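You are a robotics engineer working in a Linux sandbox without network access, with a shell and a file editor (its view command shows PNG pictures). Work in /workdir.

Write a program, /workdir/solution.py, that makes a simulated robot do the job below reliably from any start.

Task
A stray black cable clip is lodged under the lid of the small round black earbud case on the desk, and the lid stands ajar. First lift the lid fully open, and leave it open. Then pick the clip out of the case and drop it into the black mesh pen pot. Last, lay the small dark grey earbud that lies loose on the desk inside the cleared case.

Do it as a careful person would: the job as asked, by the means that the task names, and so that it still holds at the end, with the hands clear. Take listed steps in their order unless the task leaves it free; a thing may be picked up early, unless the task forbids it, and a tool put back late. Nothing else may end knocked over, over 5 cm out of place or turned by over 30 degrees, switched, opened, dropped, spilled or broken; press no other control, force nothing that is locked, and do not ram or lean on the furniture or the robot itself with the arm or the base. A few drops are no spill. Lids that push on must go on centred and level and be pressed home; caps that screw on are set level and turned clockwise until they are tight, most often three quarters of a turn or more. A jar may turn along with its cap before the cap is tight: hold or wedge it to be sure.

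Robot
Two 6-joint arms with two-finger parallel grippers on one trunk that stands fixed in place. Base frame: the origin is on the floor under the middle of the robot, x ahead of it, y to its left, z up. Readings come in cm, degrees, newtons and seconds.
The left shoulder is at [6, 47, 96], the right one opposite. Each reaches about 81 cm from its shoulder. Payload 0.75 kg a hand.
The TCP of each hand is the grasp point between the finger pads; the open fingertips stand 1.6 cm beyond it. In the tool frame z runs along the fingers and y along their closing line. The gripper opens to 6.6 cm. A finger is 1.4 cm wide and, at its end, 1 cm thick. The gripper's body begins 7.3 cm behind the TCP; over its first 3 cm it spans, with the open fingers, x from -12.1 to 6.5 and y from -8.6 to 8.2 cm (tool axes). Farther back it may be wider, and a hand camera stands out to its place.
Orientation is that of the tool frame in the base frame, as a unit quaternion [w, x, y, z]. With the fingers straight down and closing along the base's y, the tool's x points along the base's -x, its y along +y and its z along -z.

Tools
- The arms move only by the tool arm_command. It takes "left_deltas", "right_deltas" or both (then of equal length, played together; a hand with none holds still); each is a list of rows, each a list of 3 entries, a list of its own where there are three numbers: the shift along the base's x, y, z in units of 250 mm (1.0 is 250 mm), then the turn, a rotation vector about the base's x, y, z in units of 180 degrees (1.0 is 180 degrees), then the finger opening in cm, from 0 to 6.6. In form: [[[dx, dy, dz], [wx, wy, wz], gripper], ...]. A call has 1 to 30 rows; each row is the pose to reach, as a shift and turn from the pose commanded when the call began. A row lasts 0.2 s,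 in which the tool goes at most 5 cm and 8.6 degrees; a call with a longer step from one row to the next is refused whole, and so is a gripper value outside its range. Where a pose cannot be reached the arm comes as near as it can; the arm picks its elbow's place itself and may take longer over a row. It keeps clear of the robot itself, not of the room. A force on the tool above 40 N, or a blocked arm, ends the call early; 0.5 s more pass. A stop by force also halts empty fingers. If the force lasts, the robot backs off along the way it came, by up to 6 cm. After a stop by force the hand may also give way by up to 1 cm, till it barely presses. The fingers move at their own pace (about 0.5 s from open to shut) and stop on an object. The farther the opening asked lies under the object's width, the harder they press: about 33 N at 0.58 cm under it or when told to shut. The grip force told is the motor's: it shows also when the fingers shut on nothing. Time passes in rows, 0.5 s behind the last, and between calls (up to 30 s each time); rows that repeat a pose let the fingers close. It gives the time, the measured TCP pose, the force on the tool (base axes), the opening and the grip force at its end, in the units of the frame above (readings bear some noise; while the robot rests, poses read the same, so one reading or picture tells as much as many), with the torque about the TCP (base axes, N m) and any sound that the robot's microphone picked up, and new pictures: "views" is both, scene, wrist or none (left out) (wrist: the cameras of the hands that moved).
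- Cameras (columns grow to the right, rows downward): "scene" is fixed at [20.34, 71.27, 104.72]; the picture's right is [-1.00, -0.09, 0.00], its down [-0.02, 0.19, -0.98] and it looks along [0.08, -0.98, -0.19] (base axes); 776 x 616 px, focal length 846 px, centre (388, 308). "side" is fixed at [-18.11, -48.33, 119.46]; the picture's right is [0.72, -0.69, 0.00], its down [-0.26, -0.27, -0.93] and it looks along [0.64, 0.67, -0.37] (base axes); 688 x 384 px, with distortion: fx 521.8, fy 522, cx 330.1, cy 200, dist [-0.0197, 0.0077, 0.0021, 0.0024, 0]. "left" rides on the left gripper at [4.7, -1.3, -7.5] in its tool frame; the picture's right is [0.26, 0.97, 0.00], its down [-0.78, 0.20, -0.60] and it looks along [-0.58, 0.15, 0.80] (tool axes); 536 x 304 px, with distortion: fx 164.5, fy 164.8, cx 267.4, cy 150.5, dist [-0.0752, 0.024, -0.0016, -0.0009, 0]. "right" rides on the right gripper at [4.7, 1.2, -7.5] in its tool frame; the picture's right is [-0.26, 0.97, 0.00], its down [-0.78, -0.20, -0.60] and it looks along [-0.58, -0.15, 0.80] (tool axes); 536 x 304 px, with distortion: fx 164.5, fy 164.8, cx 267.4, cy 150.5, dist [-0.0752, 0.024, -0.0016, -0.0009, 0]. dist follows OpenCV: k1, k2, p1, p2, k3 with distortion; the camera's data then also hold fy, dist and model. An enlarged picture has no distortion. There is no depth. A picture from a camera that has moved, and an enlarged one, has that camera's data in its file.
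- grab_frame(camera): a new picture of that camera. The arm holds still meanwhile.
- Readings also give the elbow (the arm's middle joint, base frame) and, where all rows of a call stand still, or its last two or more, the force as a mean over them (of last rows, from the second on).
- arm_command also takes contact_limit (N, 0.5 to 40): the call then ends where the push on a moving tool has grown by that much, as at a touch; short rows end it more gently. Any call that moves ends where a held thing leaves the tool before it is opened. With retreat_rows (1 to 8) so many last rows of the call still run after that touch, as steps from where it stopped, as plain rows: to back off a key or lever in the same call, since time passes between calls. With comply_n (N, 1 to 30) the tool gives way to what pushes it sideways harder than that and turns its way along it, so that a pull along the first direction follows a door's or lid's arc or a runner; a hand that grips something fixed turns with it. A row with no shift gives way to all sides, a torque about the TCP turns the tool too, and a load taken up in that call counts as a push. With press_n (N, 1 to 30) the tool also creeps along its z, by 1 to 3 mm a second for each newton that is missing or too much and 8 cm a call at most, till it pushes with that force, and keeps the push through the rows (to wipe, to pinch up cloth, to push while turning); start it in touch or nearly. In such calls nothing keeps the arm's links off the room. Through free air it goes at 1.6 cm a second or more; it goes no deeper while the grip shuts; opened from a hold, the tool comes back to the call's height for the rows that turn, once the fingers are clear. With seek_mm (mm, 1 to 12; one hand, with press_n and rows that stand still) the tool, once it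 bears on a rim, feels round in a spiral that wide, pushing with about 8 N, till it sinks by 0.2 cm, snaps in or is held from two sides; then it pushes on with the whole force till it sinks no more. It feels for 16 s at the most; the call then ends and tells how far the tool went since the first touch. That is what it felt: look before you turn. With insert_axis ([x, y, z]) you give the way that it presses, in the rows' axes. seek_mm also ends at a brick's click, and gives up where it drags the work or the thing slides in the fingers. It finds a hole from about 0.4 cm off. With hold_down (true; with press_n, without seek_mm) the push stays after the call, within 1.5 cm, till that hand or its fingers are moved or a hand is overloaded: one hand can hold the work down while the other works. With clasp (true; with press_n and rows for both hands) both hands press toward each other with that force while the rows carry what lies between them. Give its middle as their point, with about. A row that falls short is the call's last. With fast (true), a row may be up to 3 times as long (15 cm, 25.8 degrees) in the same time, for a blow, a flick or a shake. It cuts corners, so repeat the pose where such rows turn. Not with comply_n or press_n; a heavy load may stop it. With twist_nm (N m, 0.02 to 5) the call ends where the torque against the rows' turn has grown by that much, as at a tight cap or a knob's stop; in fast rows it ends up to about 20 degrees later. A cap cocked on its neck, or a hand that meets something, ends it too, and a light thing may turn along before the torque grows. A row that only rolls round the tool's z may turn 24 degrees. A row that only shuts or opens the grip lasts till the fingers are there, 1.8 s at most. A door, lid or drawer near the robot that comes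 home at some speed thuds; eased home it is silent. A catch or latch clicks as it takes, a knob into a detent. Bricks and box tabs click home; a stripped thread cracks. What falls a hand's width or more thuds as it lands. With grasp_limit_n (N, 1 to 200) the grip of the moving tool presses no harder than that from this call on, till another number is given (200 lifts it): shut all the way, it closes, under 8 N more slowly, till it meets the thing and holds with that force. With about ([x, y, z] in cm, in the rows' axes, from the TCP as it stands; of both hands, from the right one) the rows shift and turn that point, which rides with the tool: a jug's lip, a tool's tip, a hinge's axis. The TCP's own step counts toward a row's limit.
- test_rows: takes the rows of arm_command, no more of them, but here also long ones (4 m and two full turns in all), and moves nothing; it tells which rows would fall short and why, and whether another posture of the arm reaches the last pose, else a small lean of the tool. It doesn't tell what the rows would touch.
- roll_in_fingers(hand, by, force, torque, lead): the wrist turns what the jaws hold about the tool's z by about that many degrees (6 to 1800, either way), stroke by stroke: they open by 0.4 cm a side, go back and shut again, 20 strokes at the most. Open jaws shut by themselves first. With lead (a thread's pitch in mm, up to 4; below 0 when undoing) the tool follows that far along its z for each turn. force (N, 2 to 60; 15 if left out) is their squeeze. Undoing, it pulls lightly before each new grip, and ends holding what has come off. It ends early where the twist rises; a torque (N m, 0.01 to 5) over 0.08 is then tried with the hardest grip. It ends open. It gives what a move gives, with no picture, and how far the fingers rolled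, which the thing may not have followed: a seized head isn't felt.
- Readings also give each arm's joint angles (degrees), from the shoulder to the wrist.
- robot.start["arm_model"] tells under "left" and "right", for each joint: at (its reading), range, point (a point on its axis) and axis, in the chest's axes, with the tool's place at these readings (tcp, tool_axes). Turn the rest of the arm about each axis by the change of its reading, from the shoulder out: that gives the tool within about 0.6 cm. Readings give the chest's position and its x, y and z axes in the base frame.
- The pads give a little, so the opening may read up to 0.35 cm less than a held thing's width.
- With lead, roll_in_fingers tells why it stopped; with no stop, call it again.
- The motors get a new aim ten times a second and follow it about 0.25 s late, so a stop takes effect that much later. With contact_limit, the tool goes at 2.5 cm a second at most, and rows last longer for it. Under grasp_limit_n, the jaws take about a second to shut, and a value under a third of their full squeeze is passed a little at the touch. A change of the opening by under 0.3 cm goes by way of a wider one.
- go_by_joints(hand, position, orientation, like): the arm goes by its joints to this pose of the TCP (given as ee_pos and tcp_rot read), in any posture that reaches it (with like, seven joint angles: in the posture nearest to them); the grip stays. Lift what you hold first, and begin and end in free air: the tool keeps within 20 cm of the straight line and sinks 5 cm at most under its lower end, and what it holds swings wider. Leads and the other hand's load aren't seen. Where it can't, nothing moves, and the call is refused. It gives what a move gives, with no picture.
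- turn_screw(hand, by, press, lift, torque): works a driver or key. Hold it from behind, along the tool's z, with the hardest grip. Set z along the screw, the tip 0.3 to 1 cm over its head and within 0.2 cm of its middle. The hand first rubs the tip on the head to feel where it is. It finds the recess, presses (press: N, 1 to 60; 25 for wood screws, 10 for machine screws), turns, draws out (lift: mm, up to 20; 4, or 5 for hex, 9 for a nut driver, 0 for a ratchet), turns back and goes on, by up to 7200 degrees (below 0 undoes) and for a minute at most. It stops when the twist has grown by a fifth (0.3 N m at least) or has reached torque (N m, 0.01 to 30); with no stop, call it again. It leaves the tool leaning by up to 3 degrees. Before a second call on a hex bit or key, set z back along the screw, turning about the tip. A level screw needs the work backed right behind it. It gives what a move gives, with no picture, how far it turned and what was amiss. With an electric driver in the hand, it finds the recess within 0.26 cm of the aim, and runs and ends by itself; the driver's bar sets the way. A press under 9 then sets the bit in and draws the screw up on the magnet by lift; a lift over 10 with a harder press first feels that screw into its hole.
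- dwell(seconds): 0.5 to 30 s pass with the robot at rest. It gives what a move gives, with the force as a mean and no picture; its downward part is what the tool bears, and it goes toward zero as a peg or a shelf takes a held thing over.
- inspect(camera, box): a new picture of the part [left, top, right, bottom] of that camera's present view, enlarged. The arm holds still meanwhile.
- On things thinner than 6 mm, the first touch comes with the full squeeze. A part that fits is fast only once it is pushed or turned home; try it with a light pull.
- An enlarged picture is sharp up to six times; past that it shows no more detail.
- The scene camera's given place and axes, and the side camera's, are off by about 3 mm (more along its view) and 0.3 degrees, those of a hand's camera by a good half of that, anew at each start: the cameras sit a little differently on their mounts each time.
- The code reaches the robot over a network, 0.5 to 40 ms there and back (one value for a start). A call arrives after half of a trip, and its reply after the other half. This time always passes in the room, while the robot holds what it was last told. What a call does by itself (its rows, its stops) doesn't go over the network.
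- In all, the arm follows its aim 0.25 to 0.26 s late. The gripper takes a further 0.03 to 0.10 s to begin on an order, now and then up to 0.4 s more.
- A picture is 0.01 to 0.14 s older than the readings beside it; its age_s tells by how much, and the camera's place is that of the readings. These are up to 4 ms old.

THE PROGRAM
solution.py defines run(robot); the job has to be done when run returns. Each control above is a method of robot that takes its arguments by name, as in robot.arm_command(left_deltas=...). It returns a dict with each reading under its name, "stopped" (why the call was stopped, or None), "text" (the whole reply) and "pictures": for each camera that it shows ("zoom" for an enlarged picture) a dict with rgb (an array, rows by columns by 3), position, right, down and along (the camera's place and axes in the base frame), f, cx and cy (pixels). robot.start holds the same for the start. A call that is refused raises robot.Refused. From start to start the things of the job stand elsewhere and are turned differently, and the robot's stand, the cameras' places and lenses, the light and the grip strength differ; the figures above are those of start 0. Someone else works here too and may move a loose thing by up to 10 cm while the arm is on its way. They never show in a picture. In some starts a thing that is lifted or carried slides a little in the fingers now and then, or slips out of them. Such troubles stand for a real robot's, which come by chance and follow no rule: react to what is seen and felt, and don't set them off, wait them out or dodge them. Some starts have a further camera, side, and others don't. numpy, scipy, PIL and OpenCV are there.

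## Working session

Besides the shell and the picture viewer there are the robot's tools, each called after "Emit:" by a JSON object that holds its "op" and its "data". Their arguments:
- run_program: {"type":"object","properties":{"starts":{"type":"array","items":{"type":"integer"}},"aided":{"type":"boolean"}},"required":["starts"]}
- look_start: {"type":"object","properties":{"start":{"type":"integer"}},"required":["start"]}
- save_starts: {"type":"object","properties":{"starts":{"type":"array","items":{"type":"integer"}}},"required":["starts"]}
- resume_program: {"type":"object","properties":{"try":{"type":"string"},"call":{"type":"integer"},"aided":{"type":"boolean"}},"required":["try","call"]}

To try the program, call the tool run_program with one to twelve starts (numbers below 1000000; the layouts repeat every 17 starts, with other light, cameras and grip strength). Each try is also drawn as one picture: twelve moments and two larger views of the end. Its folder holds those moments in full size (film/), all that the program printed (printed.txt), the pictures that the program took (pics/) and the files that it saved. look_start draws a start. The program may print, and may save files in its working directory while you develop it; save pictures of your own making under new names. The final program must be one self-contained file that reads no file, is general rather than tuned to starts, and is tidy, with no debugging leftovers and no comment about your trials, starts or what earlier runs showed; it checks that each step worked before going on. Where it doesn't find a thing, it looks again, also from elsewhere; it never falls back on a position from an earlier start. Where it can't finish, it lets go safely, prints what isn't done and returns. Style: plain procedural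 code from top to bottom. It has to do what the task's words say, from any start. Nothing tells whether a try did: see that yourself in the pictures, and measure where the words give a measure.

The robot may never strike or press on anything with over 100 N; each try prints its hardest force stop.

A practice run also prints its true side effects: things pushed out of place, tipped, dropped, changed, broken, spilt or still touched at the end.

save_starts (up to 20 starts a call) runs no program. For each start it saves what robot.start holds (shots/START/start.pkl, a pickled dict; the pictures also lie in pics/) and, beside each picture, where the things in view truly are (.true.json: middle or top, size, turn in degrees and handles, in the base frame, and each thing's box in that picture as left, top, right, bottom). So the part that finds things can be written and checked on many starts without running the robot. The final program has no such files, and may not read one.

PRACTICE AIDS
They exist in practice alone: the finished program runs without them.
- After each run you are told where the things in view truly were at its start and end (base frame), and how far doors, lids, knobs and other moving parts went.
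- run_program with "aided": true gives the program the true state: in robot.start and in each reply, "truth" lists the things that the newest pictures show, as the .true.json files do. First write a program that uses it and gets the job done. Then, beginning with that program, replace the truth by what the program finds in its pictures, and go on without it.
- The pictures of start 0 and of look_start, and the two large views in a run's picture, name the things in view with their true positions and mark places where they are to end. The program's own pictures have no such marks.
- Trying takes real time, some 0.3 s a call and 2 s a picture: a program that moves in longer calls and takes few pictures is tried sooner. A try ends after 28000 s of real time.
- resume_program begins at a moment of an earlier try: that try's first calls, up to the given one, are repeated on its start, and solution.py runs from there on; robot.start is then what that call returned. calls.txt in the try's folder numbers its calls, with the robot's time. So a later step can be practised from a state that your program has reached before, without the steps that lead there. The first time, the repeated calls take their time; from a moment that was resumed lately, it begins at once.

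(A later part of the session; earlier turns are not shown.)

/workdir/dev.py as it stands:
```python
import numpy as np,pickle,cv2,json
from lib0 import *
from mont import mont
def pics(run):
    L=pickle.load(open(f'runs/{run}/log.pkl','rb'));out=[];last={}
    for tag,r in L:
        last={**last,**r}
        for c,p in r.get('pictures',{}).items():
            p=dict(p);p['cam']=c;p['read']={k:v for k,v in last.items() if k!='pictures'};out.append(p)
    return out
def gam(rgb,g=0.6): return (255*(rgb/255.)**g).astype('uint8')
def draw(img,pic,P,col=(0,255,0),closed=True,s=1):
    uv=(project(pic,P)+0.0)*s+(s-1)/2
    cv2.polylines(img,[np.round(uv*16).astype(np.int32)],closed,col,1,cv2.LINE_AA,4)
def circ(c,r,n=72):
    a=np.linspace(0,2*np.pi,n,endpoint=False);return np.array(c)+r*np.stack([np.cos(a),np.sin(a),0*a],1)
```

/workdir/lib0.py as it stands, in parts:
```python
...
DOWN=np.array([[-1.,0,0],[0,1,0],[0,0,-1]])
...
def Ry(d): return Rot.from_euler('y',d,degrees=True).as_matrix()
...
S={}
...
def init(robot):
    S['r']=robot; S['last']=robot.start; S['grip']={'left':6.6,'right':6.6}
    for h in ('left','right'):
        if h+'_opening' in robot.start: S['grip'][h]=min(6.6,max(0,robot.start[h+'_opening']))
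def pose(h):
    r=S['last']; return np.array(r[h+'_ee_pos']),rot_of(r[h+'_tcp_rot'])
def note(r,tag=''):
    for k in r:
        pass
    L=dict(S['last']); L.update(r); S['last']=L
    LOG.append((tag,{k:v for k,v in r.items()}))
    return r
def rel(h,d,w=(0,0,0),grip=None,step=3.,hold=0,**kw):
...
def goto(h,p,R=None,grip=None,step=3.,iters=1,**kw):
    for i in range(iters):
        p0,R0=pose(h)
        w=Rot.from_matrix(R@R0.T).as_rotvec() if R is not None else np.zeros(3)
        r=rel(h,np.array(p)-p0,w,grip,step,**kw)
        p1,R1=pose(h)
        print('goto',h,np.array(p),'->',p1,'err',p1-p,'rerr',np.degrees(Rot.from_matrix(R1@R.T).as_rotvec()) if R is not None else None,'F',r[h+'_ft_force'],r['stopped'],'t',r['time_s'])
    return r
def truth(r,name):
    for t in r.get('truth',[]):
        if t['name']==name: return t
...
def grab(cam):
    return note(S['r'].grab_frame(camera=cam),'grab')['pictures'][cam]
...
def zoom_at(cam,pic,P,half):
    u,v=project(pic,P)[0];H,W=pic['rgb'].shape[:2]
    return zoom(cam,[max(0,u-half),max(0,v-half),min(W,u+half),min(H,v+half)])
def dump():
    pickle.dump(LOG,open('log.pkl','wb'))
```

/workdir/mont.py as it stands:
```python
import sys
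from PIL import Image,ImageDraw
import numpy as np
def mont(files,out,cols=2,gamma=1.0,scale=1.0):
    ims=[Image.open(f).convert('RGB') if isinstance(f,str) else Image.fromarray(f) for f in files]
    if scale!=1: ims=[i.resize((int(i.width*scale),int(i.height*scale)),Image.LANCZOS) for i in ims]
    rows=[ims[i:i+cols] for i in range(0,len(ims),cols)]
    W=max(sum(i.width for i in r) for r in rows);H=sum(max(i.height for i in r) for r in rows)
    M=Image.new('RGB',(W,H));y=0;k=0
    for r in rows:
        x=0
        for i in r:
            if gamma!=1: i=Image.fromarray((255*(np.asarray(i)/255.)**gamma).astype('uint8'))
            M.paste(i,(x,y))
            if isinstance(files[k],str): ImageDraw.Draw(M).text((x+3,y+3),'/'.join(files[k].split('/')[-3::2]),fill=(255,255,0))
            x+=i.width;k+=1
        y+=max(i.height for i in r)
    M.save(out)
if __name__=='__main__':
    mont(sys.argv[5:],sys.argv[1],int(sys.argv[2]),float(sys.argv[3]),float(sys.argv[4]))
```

View /tmp/a.png

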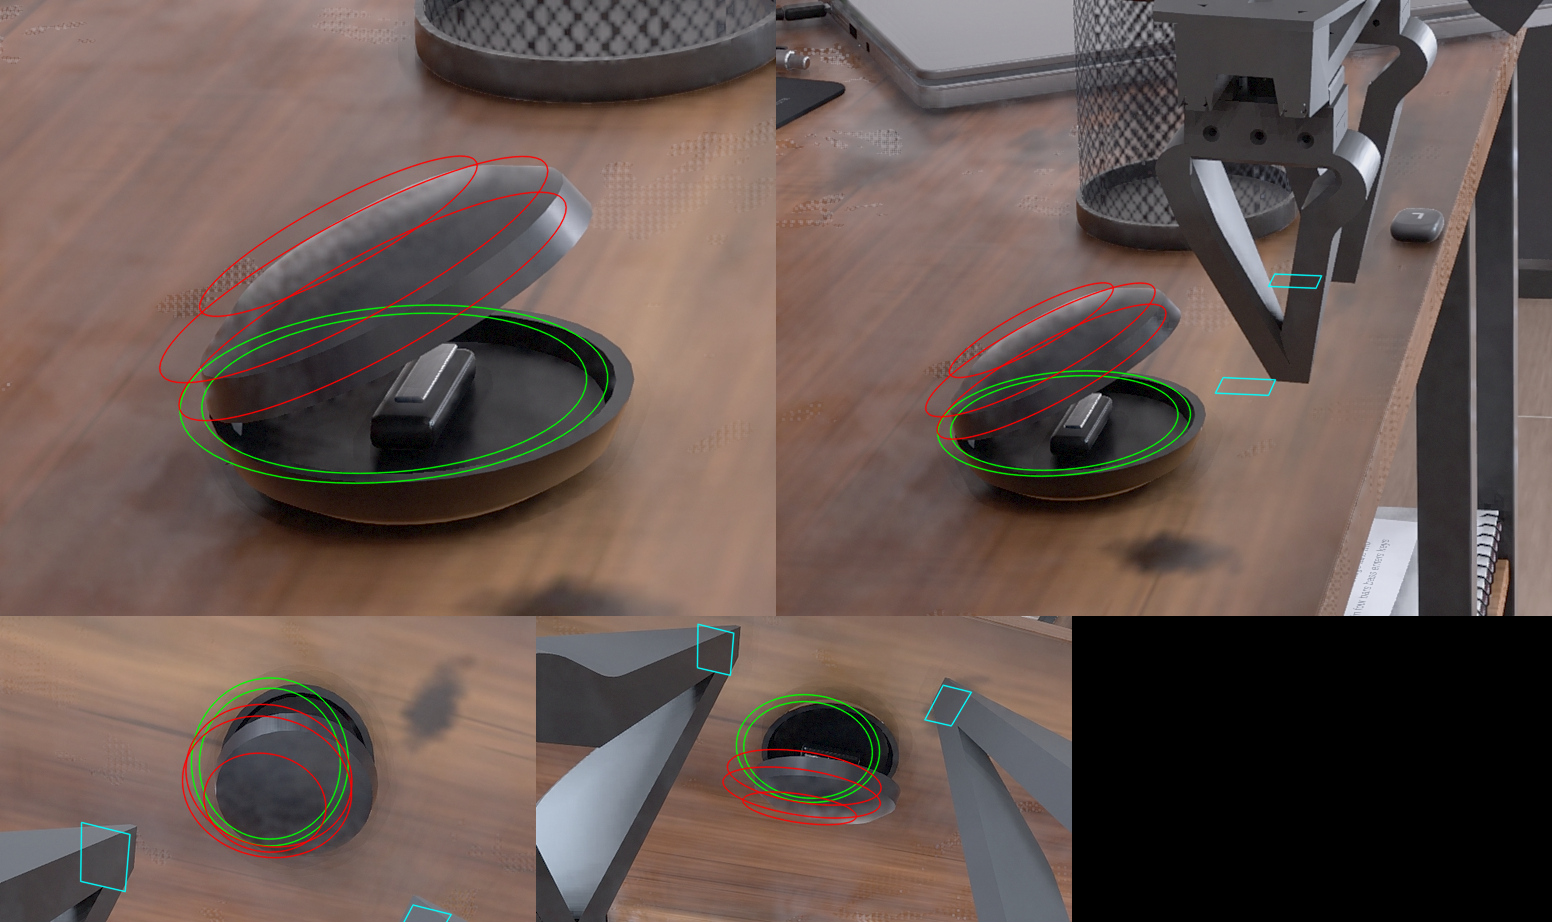

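```bash
cd /workdir; cat lib0.py > solution.py; cat >> solution.py <<'E'
def show(r):
    l=truth(r,'earbud case lid');c=truth(r,'earbud case');k=truth(r,'cable clip')
    print('   lid',l and l['now'],'case',c and (c['centre'],c['yaw'],c['tilt']),'clip',k and k['centre'])
def run(robot):
    init(robot); st=robot.start
    C=np.array(truth(st,'earbud case')['centre'])-[0,0,.6]
    R=Ry(-45)@DOWN; print(R)
    tip=R@np.array([-.7,0,1.6]); off=np.array([0,1.0,0])
    sc=st['pictures']['scene']
    def look():
        zoom_at('scene',sc,C+[-1,0,4],95); show(S['last'])
    goto('left',C+[-8,0,12]-tip+off,R)
    p=grab('left'); zoom_at('left',p,C+[0,0,1.5],60)
    goto('left',C+[-5,0,3.5]-tip+off,R,iters=2)
    p=grab('left'); zoom_at('left',p,C+[0,0,1.5],80)
    look()
    rel('left',[0,0,0],grip=0)
    for a in (15,25,35,45,55,65,75,85,92,98,104):
        T=C+[3.4,0,1.3]+5.7*np.array([-np.cos(np.radians(a)),0,np.sin(np.radians(a))])
        print('a',a)
        goto('left',T-tip+off,R,step=.5)
        look()
    rel('left',[-4,0,1]);look()
    goto('left',C+[0,0,10]+off,DOWN,grip=6.6);look()
    p=grab('left'); zoom_at('left',p,C+[0,0,1.5],60)
    dump()
E
```

```text
(no output)
```

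Emit:
{"op": "run_program", "data": {"starts": [0], "aided": true}}

```text
start 0: the program ran to its end; ended at 22 s after 37 calls; force stops 0; side effects: none; picture: runs/003_start0/film.png
truly, at the start (base frame, cm): earbud case lid middle [38.8, 10.0, 78.8], turned to 24.8 degrees (shut 0.0, open 100.0); cable clip middle [38.1, 10.0, 76.4], turned -90.0 degrees; pen pot middle [39.7, -10.9, 80.2], turned -82.0 degrees; left earbud middle [31.0, -9.4, 75.6], turned -5.0 degrees; earbud case well top [38.1, 10.0, 76.1], turned -100.0 degrees; earbud case middle [38.1, 10.0, 75.9], turned -90.0 degrees; bench side speaker power button middle [62.2, -27.1, 96.8], slid to -0.0 (shut 0.0, open 0.2); bench side speaker level knob middle [56.1, -41.2, 97.0], turned to 135.0 degrees (shut 0.0, open 270.0)
truly, at the end (base frame, cm): earbud case lid middle [42.1, 10.0, 80.1], turned to 83.2 degrees (shut 0.0, open 100.0); cable clip middle [38.3, 10.0, 76.4], turned -90.0 degrees; pen pot middle [39.7, -10.9, 80.2], turned -82.0 degrees; left earbud middle [31.0, -9.4, 75.6], turned -5.0 degrees; earbud case well top [38.3, 10.0, 76.1], turned -100.0 degrees; earbud case middle [38.3, 10.0, 75.9], turned -90.0 degrees; sticky note pad middle [64.6, 21.8, 75.7], turned -87.0 degrees; volume knob middle [69.6, 7.8, 77.8], turned to 0.0 degrees (shut 0.0, open 270.0); clear pen middle [62.7, 29.8, 76.3], turned -68.0 degrees; mic gain knob middle [69.5, 0.8, 78.0], turned to 0.0 degrees (shut 0.0, open 270.0); line gain knob middle [69.4, -3.7, 78.0], turned to 0.0 degrees (shut 0.0, open 270.0); usb adapter middle [73.7, 10.4, 91.8], turned -98.0 degrees; jack adapter middle [73.8, 17.7, 91.9], turned -40.0 degrees; bench side speaker power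 button middle [62.2, -27.1, 96.8], slid to -0.0 (shut 0.0, open 0.2); audio interface middle [75.2, 1.0, 77.7], turned -92.0 degrees; red video plug middle [59.6, 42.2, 76.0], turned 42.0 degrees
truly, parts that move: earbud case lid turns from 0 (shut) to 100 (open) degrees: 24.8 at the start, 24.8 to 83.2 on the way, 83.2 at the end; bench side speaker power button slides from 0 (shut) to 2 (open) mm: -0 at the start, -0 to -0 on the way, -0 at the end; bench side speaker level knob turns from 0 (shut) to 270 (open) degrees: 135 at the start, 135 to 135 on the way, 135 at the end; volume knob turns from 0 (shut) to 270 (open) degrees: 0 at the start, 0 to 0 on the way, 0 at the end; mic gain knob turns from 0 (shut) to 270 (open) degrees: 0 at the start, 0 to 0 on the way, 0 at the end; line gain knob turns from 0 (shut) to 270 (open) degrees: 0 at the start, 0 to 0 on the way, 0 at the end; laptop second ctrl key slides from 0 (shut) to 1 (open) mm: -0 at the start, -0 to -0 on the way, -0 at the end; laptop fn key slides from 0 (shut) to 1 (open) mm: -0 at the start, -0 to -0 on the way, -0 at the end
.34 0.18 0.39] F [-6.3, 11.4, 6.9] None t 7.2
   lid 24.8 case ([38.1, 10.0, 75.9], -90.0, 0) clip [38.1, 10.0, 76.4]
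a 25
goto left [34.71 11.   79.65] -> [34.54 11.36 78.63] err [-0.17  0.36 -1.02] rerr [ 1.28  0.44 -0.09] F [-3.3, 4.5, -4.0] None t 8.3
   lid 24.8 case ([38.1, 10.0, 75.9], -90.0, 0) clip [38.1, 10.0, 76.4]
a 35
goto left [35.2  11.   80.51] -> [35.16 11.2  79.75] err [-0.04  0.2  -0.76] rerr [0.72 0.48 0.05] F [-2.8, 2.3, -9.2] None t 9.9
   lid 24.8 case ([38.1, 10.0, 75.9], -90.0, 0) clip [38.1, 10.0, 76.4]
a 45
goto left [35.84 11.   81.27] -> [35.89 10.9  81.17] err [ 0.05 -0.1  -0.1 ] rerr [-0.17  0.23 -0.19] F [-0.1, 0.7, -8.9] None t 11.2
   lid 32.5 case ([38.1, 10.0, 75.9], -89.0, 0) clip [38.1, 10.0, 76.4]
a 55
goto left [36.6  11.   81.91] -> [36.53 11.01 81.89] err [-0.07  0.01 -0.02] rerr [-0.17 -0.13 -0.19] F [-2.2, 1.7, -9.2] None t 12.4
   lid 40.4 case ([38.2, 10.0, 75.9], -90.0, 0) clip [38.2, 10.0, 76.4]
a 65
goto left [37.46 11.   82.4 ] -> [37.46 10.91 82.47] err [-0.   -0.09  0.07] rerr [-0.04  0.08  0.11] F [-2.1, 2.4, -9.3] None t 13.6
   lid 49.9 case ([38.2, 10.0, 75.9], -90.0, 0) clip [38.2, 10.0, 76.4]
a 75
goto left [38.4  11.   82.74] -> [38.39 11.06 82.82] err [-0.01  0.06  0.08] rerr [ 0.04 -0.03  0.51] F [-2.9, 3.2, -7.0] None t 14.5
   lid 58.5 case ([38.2, 10.0, 75.9], -90.0, 0) clip [38.2, 10.0, 76.4]
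a 85
goto left [39.38 11.   82.91] -> [39.49 10.77 83.27] err [ 0.11 -0.23  0.36] rerr [-0.32 -0.03 -0.13] F [-2.7, 2.0, -4.4] None t 15.4
   lid 68.6 case ([38.2, 10.0, 75.9], -90.0, 0) clip [38.2, 10.0, 76.4]
a 92
goto left [40.07 11.   82.93] -> [40.04 10.77 83.43] err [-0.03 -0.23  0.5 ] rerr [-0.8  -0.28 -0.46] F [-6.2, 8.1, -0.2] None t 16.4
   lid 73.7 case ([38.2, 10.0, 75.9], -91.0, 0) clip [38.2, 10.0, 76.4]
a 98
goto left [40.67 11.   82.88] -> [40.72 10.85 83.67] err [ 0.05 -0.15  0.79] rerr [-0.77 -0.43  0.05] F [-7.6, 12.4, 3.6] None t 17.4
   lid 80.5 case ([38.3, 10.0, 75.9], -90.0, 0) clip [38.3, 10.0, 76.4]
a 104
goto left [41.25 11.   82.77] -> [41.32 11.12 82.69] err [ 0.07  0.12 -0.08] rerr [ 0.02 -0.18  0.26] F [-8.9, 12.3, 4.7] None t 18.5
   lid 83.1 case ([38.3, 10.0, 75.9], -90.0, 0) clip [38.3, 10.0, 76.4]
   lid 83.2 case ([38.3, 10.0, 75.9], -90.0, 0) clip [38.3, 10.0, 76.4]
goto left [38.1 11.  85.3] -> [37.79 11.08 86.73] err [-0.31  0.08  1.43] rerr [-0.46 -0.57  1.15] F [-13.8, 14.5, 0.3] None t 21.4
   lid 83.2 case ([38.3, 10.0, 75.9], -90.0, 0) clip [38.3, 10.0, 76.4]
```

```bash
cd /workdir; python3 -c "
from dev import *
P=pics('003_start0')
S_=[p['rgb'][60:560,100:700] for p in P if p['rgb'].shape[0]==616]
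W=[p['rgb'] for p in P if p['rgb'].shape[0]!=616]
mont([S_[i] for i in (0,2,4,6,8,10,11,12,13)],'/tmp/a.png',3,0.6,0.8)
mont(W,'/tmp/b.png',2,0.6)
"
```

```text
(no output)
```

View /tmp/a.png

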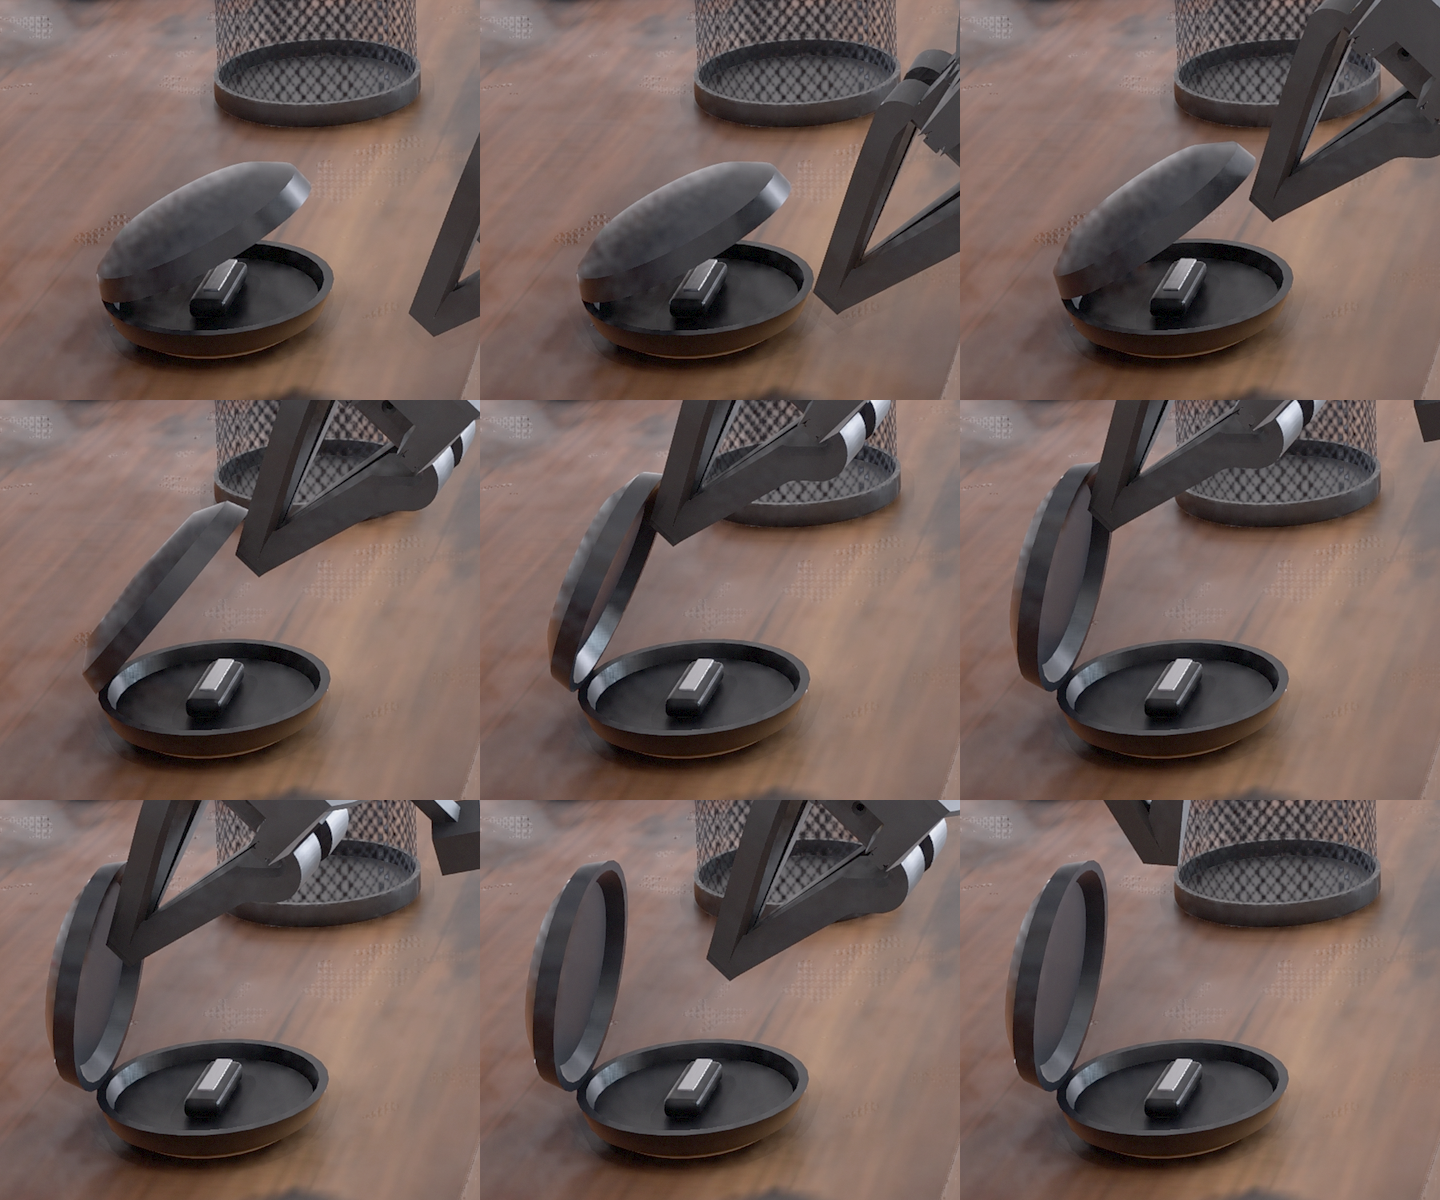

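View /tmp/b.png

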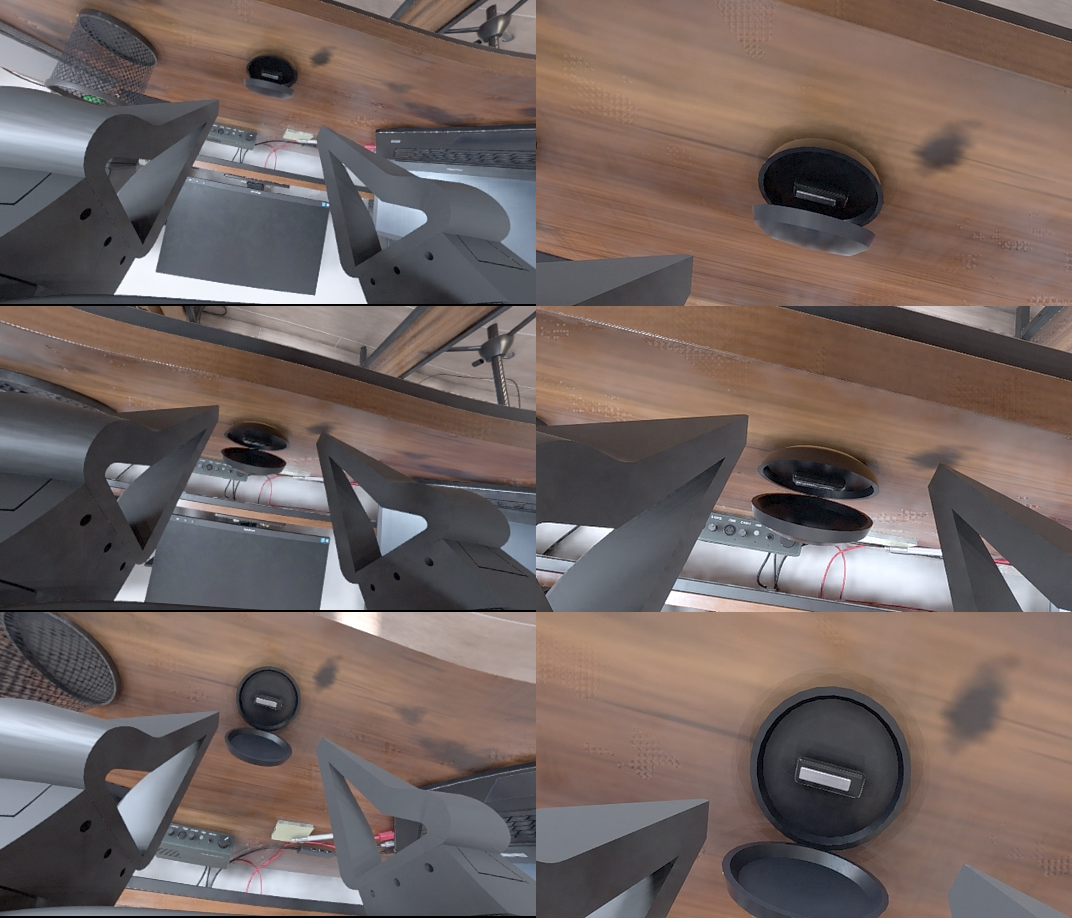

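```bash
cd /workdir; cat lib0.py > solution.py; cat >> solution.py <<'E'
def run(robot):
    init(robot); st=robot.start
    D=[]
    p0,R0=pose('left')
    cmd=[p0.copy(),R0.copy()]
    def mv(d,w=(0,0,0),tag='',**kw):
        r=rel('left',d,w,**kw); cmd[0]=cmd[0]+d; cmd[1]=Rot.from_rotvec(w).as_matrix()@cmd[1]
        D.append((tag,cmd[0].copy(),cmd[1].copy(),{k:v for k,v in r.items() if k not in('pictures','truth','text')}))
    def dw(t):
        r=note(robot.dwell(seconds=t)); D.append(('dwell',cmd[0].copy(),cmd[1].copy(),{k:v for k,v in r.items() if k not in('pictures','truth','text')}))
    mv(np.array([44,20,92])-p0,tag='big')
    dw(1);dw(3);dw(10)
    for ax in (2,0,1):
        for sg,n in((-1,12),(1,20),(-1,12)):
            for i in range(n):
                d=np.zeros(3);d[ax]=.2*sg;mv(d,tag=f'ax{ax}')
        dw(3)
    for k in range(3):
        mv(np.array([0,0,-3.]),tag='z3');mv(np.array([0,0,3.]),tag='z3')
    mv(np.array([0,0,-3.]),tag='z3slow',step=.2)
    for i in range(10): mv(np.array([0,0,-.05]),tag='fine')
    rng=np.random.default_rng(0)
    for i in range(40):
        T=np.array([rng.uniform(33,48),rng.uniform(12,28),rng.uniform(88,96)])
        Rt=Rot.from_rotvec(rng.normal(0,.15,3)).as_matrix()@DOWN
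        mv(T-cmd[0],Rot.from_matrix(Rt@cmd[1].T).as_rotvec(),tag='rand')
    pickle.dump(D,open('servo.pkl','wb'))
E
```

```text
(no output)
```

Emit:
{"op": "run_program", "data": {"starts": [0]}}

```text
start 0: the program ran to its end; ended at 192 s after 196 calls; force stops 0; side effects: none; picture: runs/004_start0/film.png
truly, at the start (base frame, cm): earbud case lid middle [38.8, 10.0, 78.8], turned to 24.8 degrees (shut 0.0, open 100.0); cable clip middle [38.1, 10.0, 76.4], turned -90.0 degrees; pen pot middle [39.7, -10.9, 80.2], turned -82.0 degrees; left earbud middle [31.0, -9.4, 75.6], turned -5.0 degrees; earbud case well top [38.1, 10.0, 76.1], turned -100.0 degrees; earbud case middle [38.1, 10.0, 75.9], turned -90.0 degrees; bench side speaker power button middle [62.2, -27.1, 96.8], slid to -0.0 (shut 0.0, open 0.2); bench side speaker level knob middle [56.1, -41.2, 97.0], turned to 135.0 degrees (shut 0.0, open 270.0)
truly, at the end (base frame, cm): earbud case lid middle [38.8, 10.0, 78.8], turned to 24.8 degrees (shut 0.0, open 100.0); cable clip middle [38.1, 10.0, 76.4], turned -90.0 degrees; pen pot middle [39.7, -10.9, 80.2], turned -82.0 degrees; left earbud middle [31.0, -9.4, 75.6], turned -5.0 degrees; earbud case well top [38.1, 10.0, 76.1], turned -100.0 degrees; earbud case middle [38.1, 10.0, 75.9], turned -90.0 degrees; clear pen middle [62.7, 29.8, 76.3], turned -68.0 degrees; laptop second ctrl key middle [52.8, 46.9, 76.6], slid to -0.0 (shut 0.0, open 0.1); laptop fn key middle [50.6, 49.4, 76.6], slid to -0.0 (shut 0.0, open 0.1); sticky note pad middle [64.6, 21.8, 75.7], turned -87.0 degrees; laptop second alt key middle [48.7, 51.5, 76.6], slid to -0.0 (shut 0.0, open 0.1); red video plug middle [59.6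, 42.2, 76.0], turned 42.0 degrees; laptop second shift key middle [53.7, 48.7, 76.6], slid to -0.0 (shut 0.0, open 0.1); laptop enter key middle [55.4, 49.6, 76.6], slid to -0.0 (shut 0.0, open 0.1); laptop space key middle [44.0, 56.8, 76.6], slid to -0.0 (shut 0.0, open 0.1); laptop backslash key middle [57.3, 50.3, 76.6], slid to -0.0 (shut 0.0, open 0.1)
truly, parts that move: earbud case lid turns from 0 (shut) to 100 (open) degrees: 24.8 at the start, 24.8 to 24.8 on the way, 24.8 at the end; bench side speaker power button slides from 0 (shut) to 2 (open) mm: -0 at the start, -0 to -0 on the way, -0 at the end; bench side speaker level knob turns from 0 (shut) to 270 (open) degrees: 135 at the start, 135 to 135 on the way, 135 at the end; volume knob turns from 0 (shut) to 270 (open) degrees: 0 at the start, 0 to 0 on the way, 0 at the end; laptop second ctrl key slides from 0 (shut) to 1 (open) mm: -0 at the start, -0 to -0 on the way, -0 at the end; laptop fn key slides from 0 (shut) to 1 (open) mm: -0 at the start, -0 to -0 on the way, -0 at the end; laptop second shift key slides from 0 (shut) to 1 (open) mm: -0 at the start, -0 to -0 on the way, -0 at the end; laptop second alt key slides from 0 (shut) to 1 (open) mm: -0 at the start, -0 to -0 on the way, -0 at the end
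```

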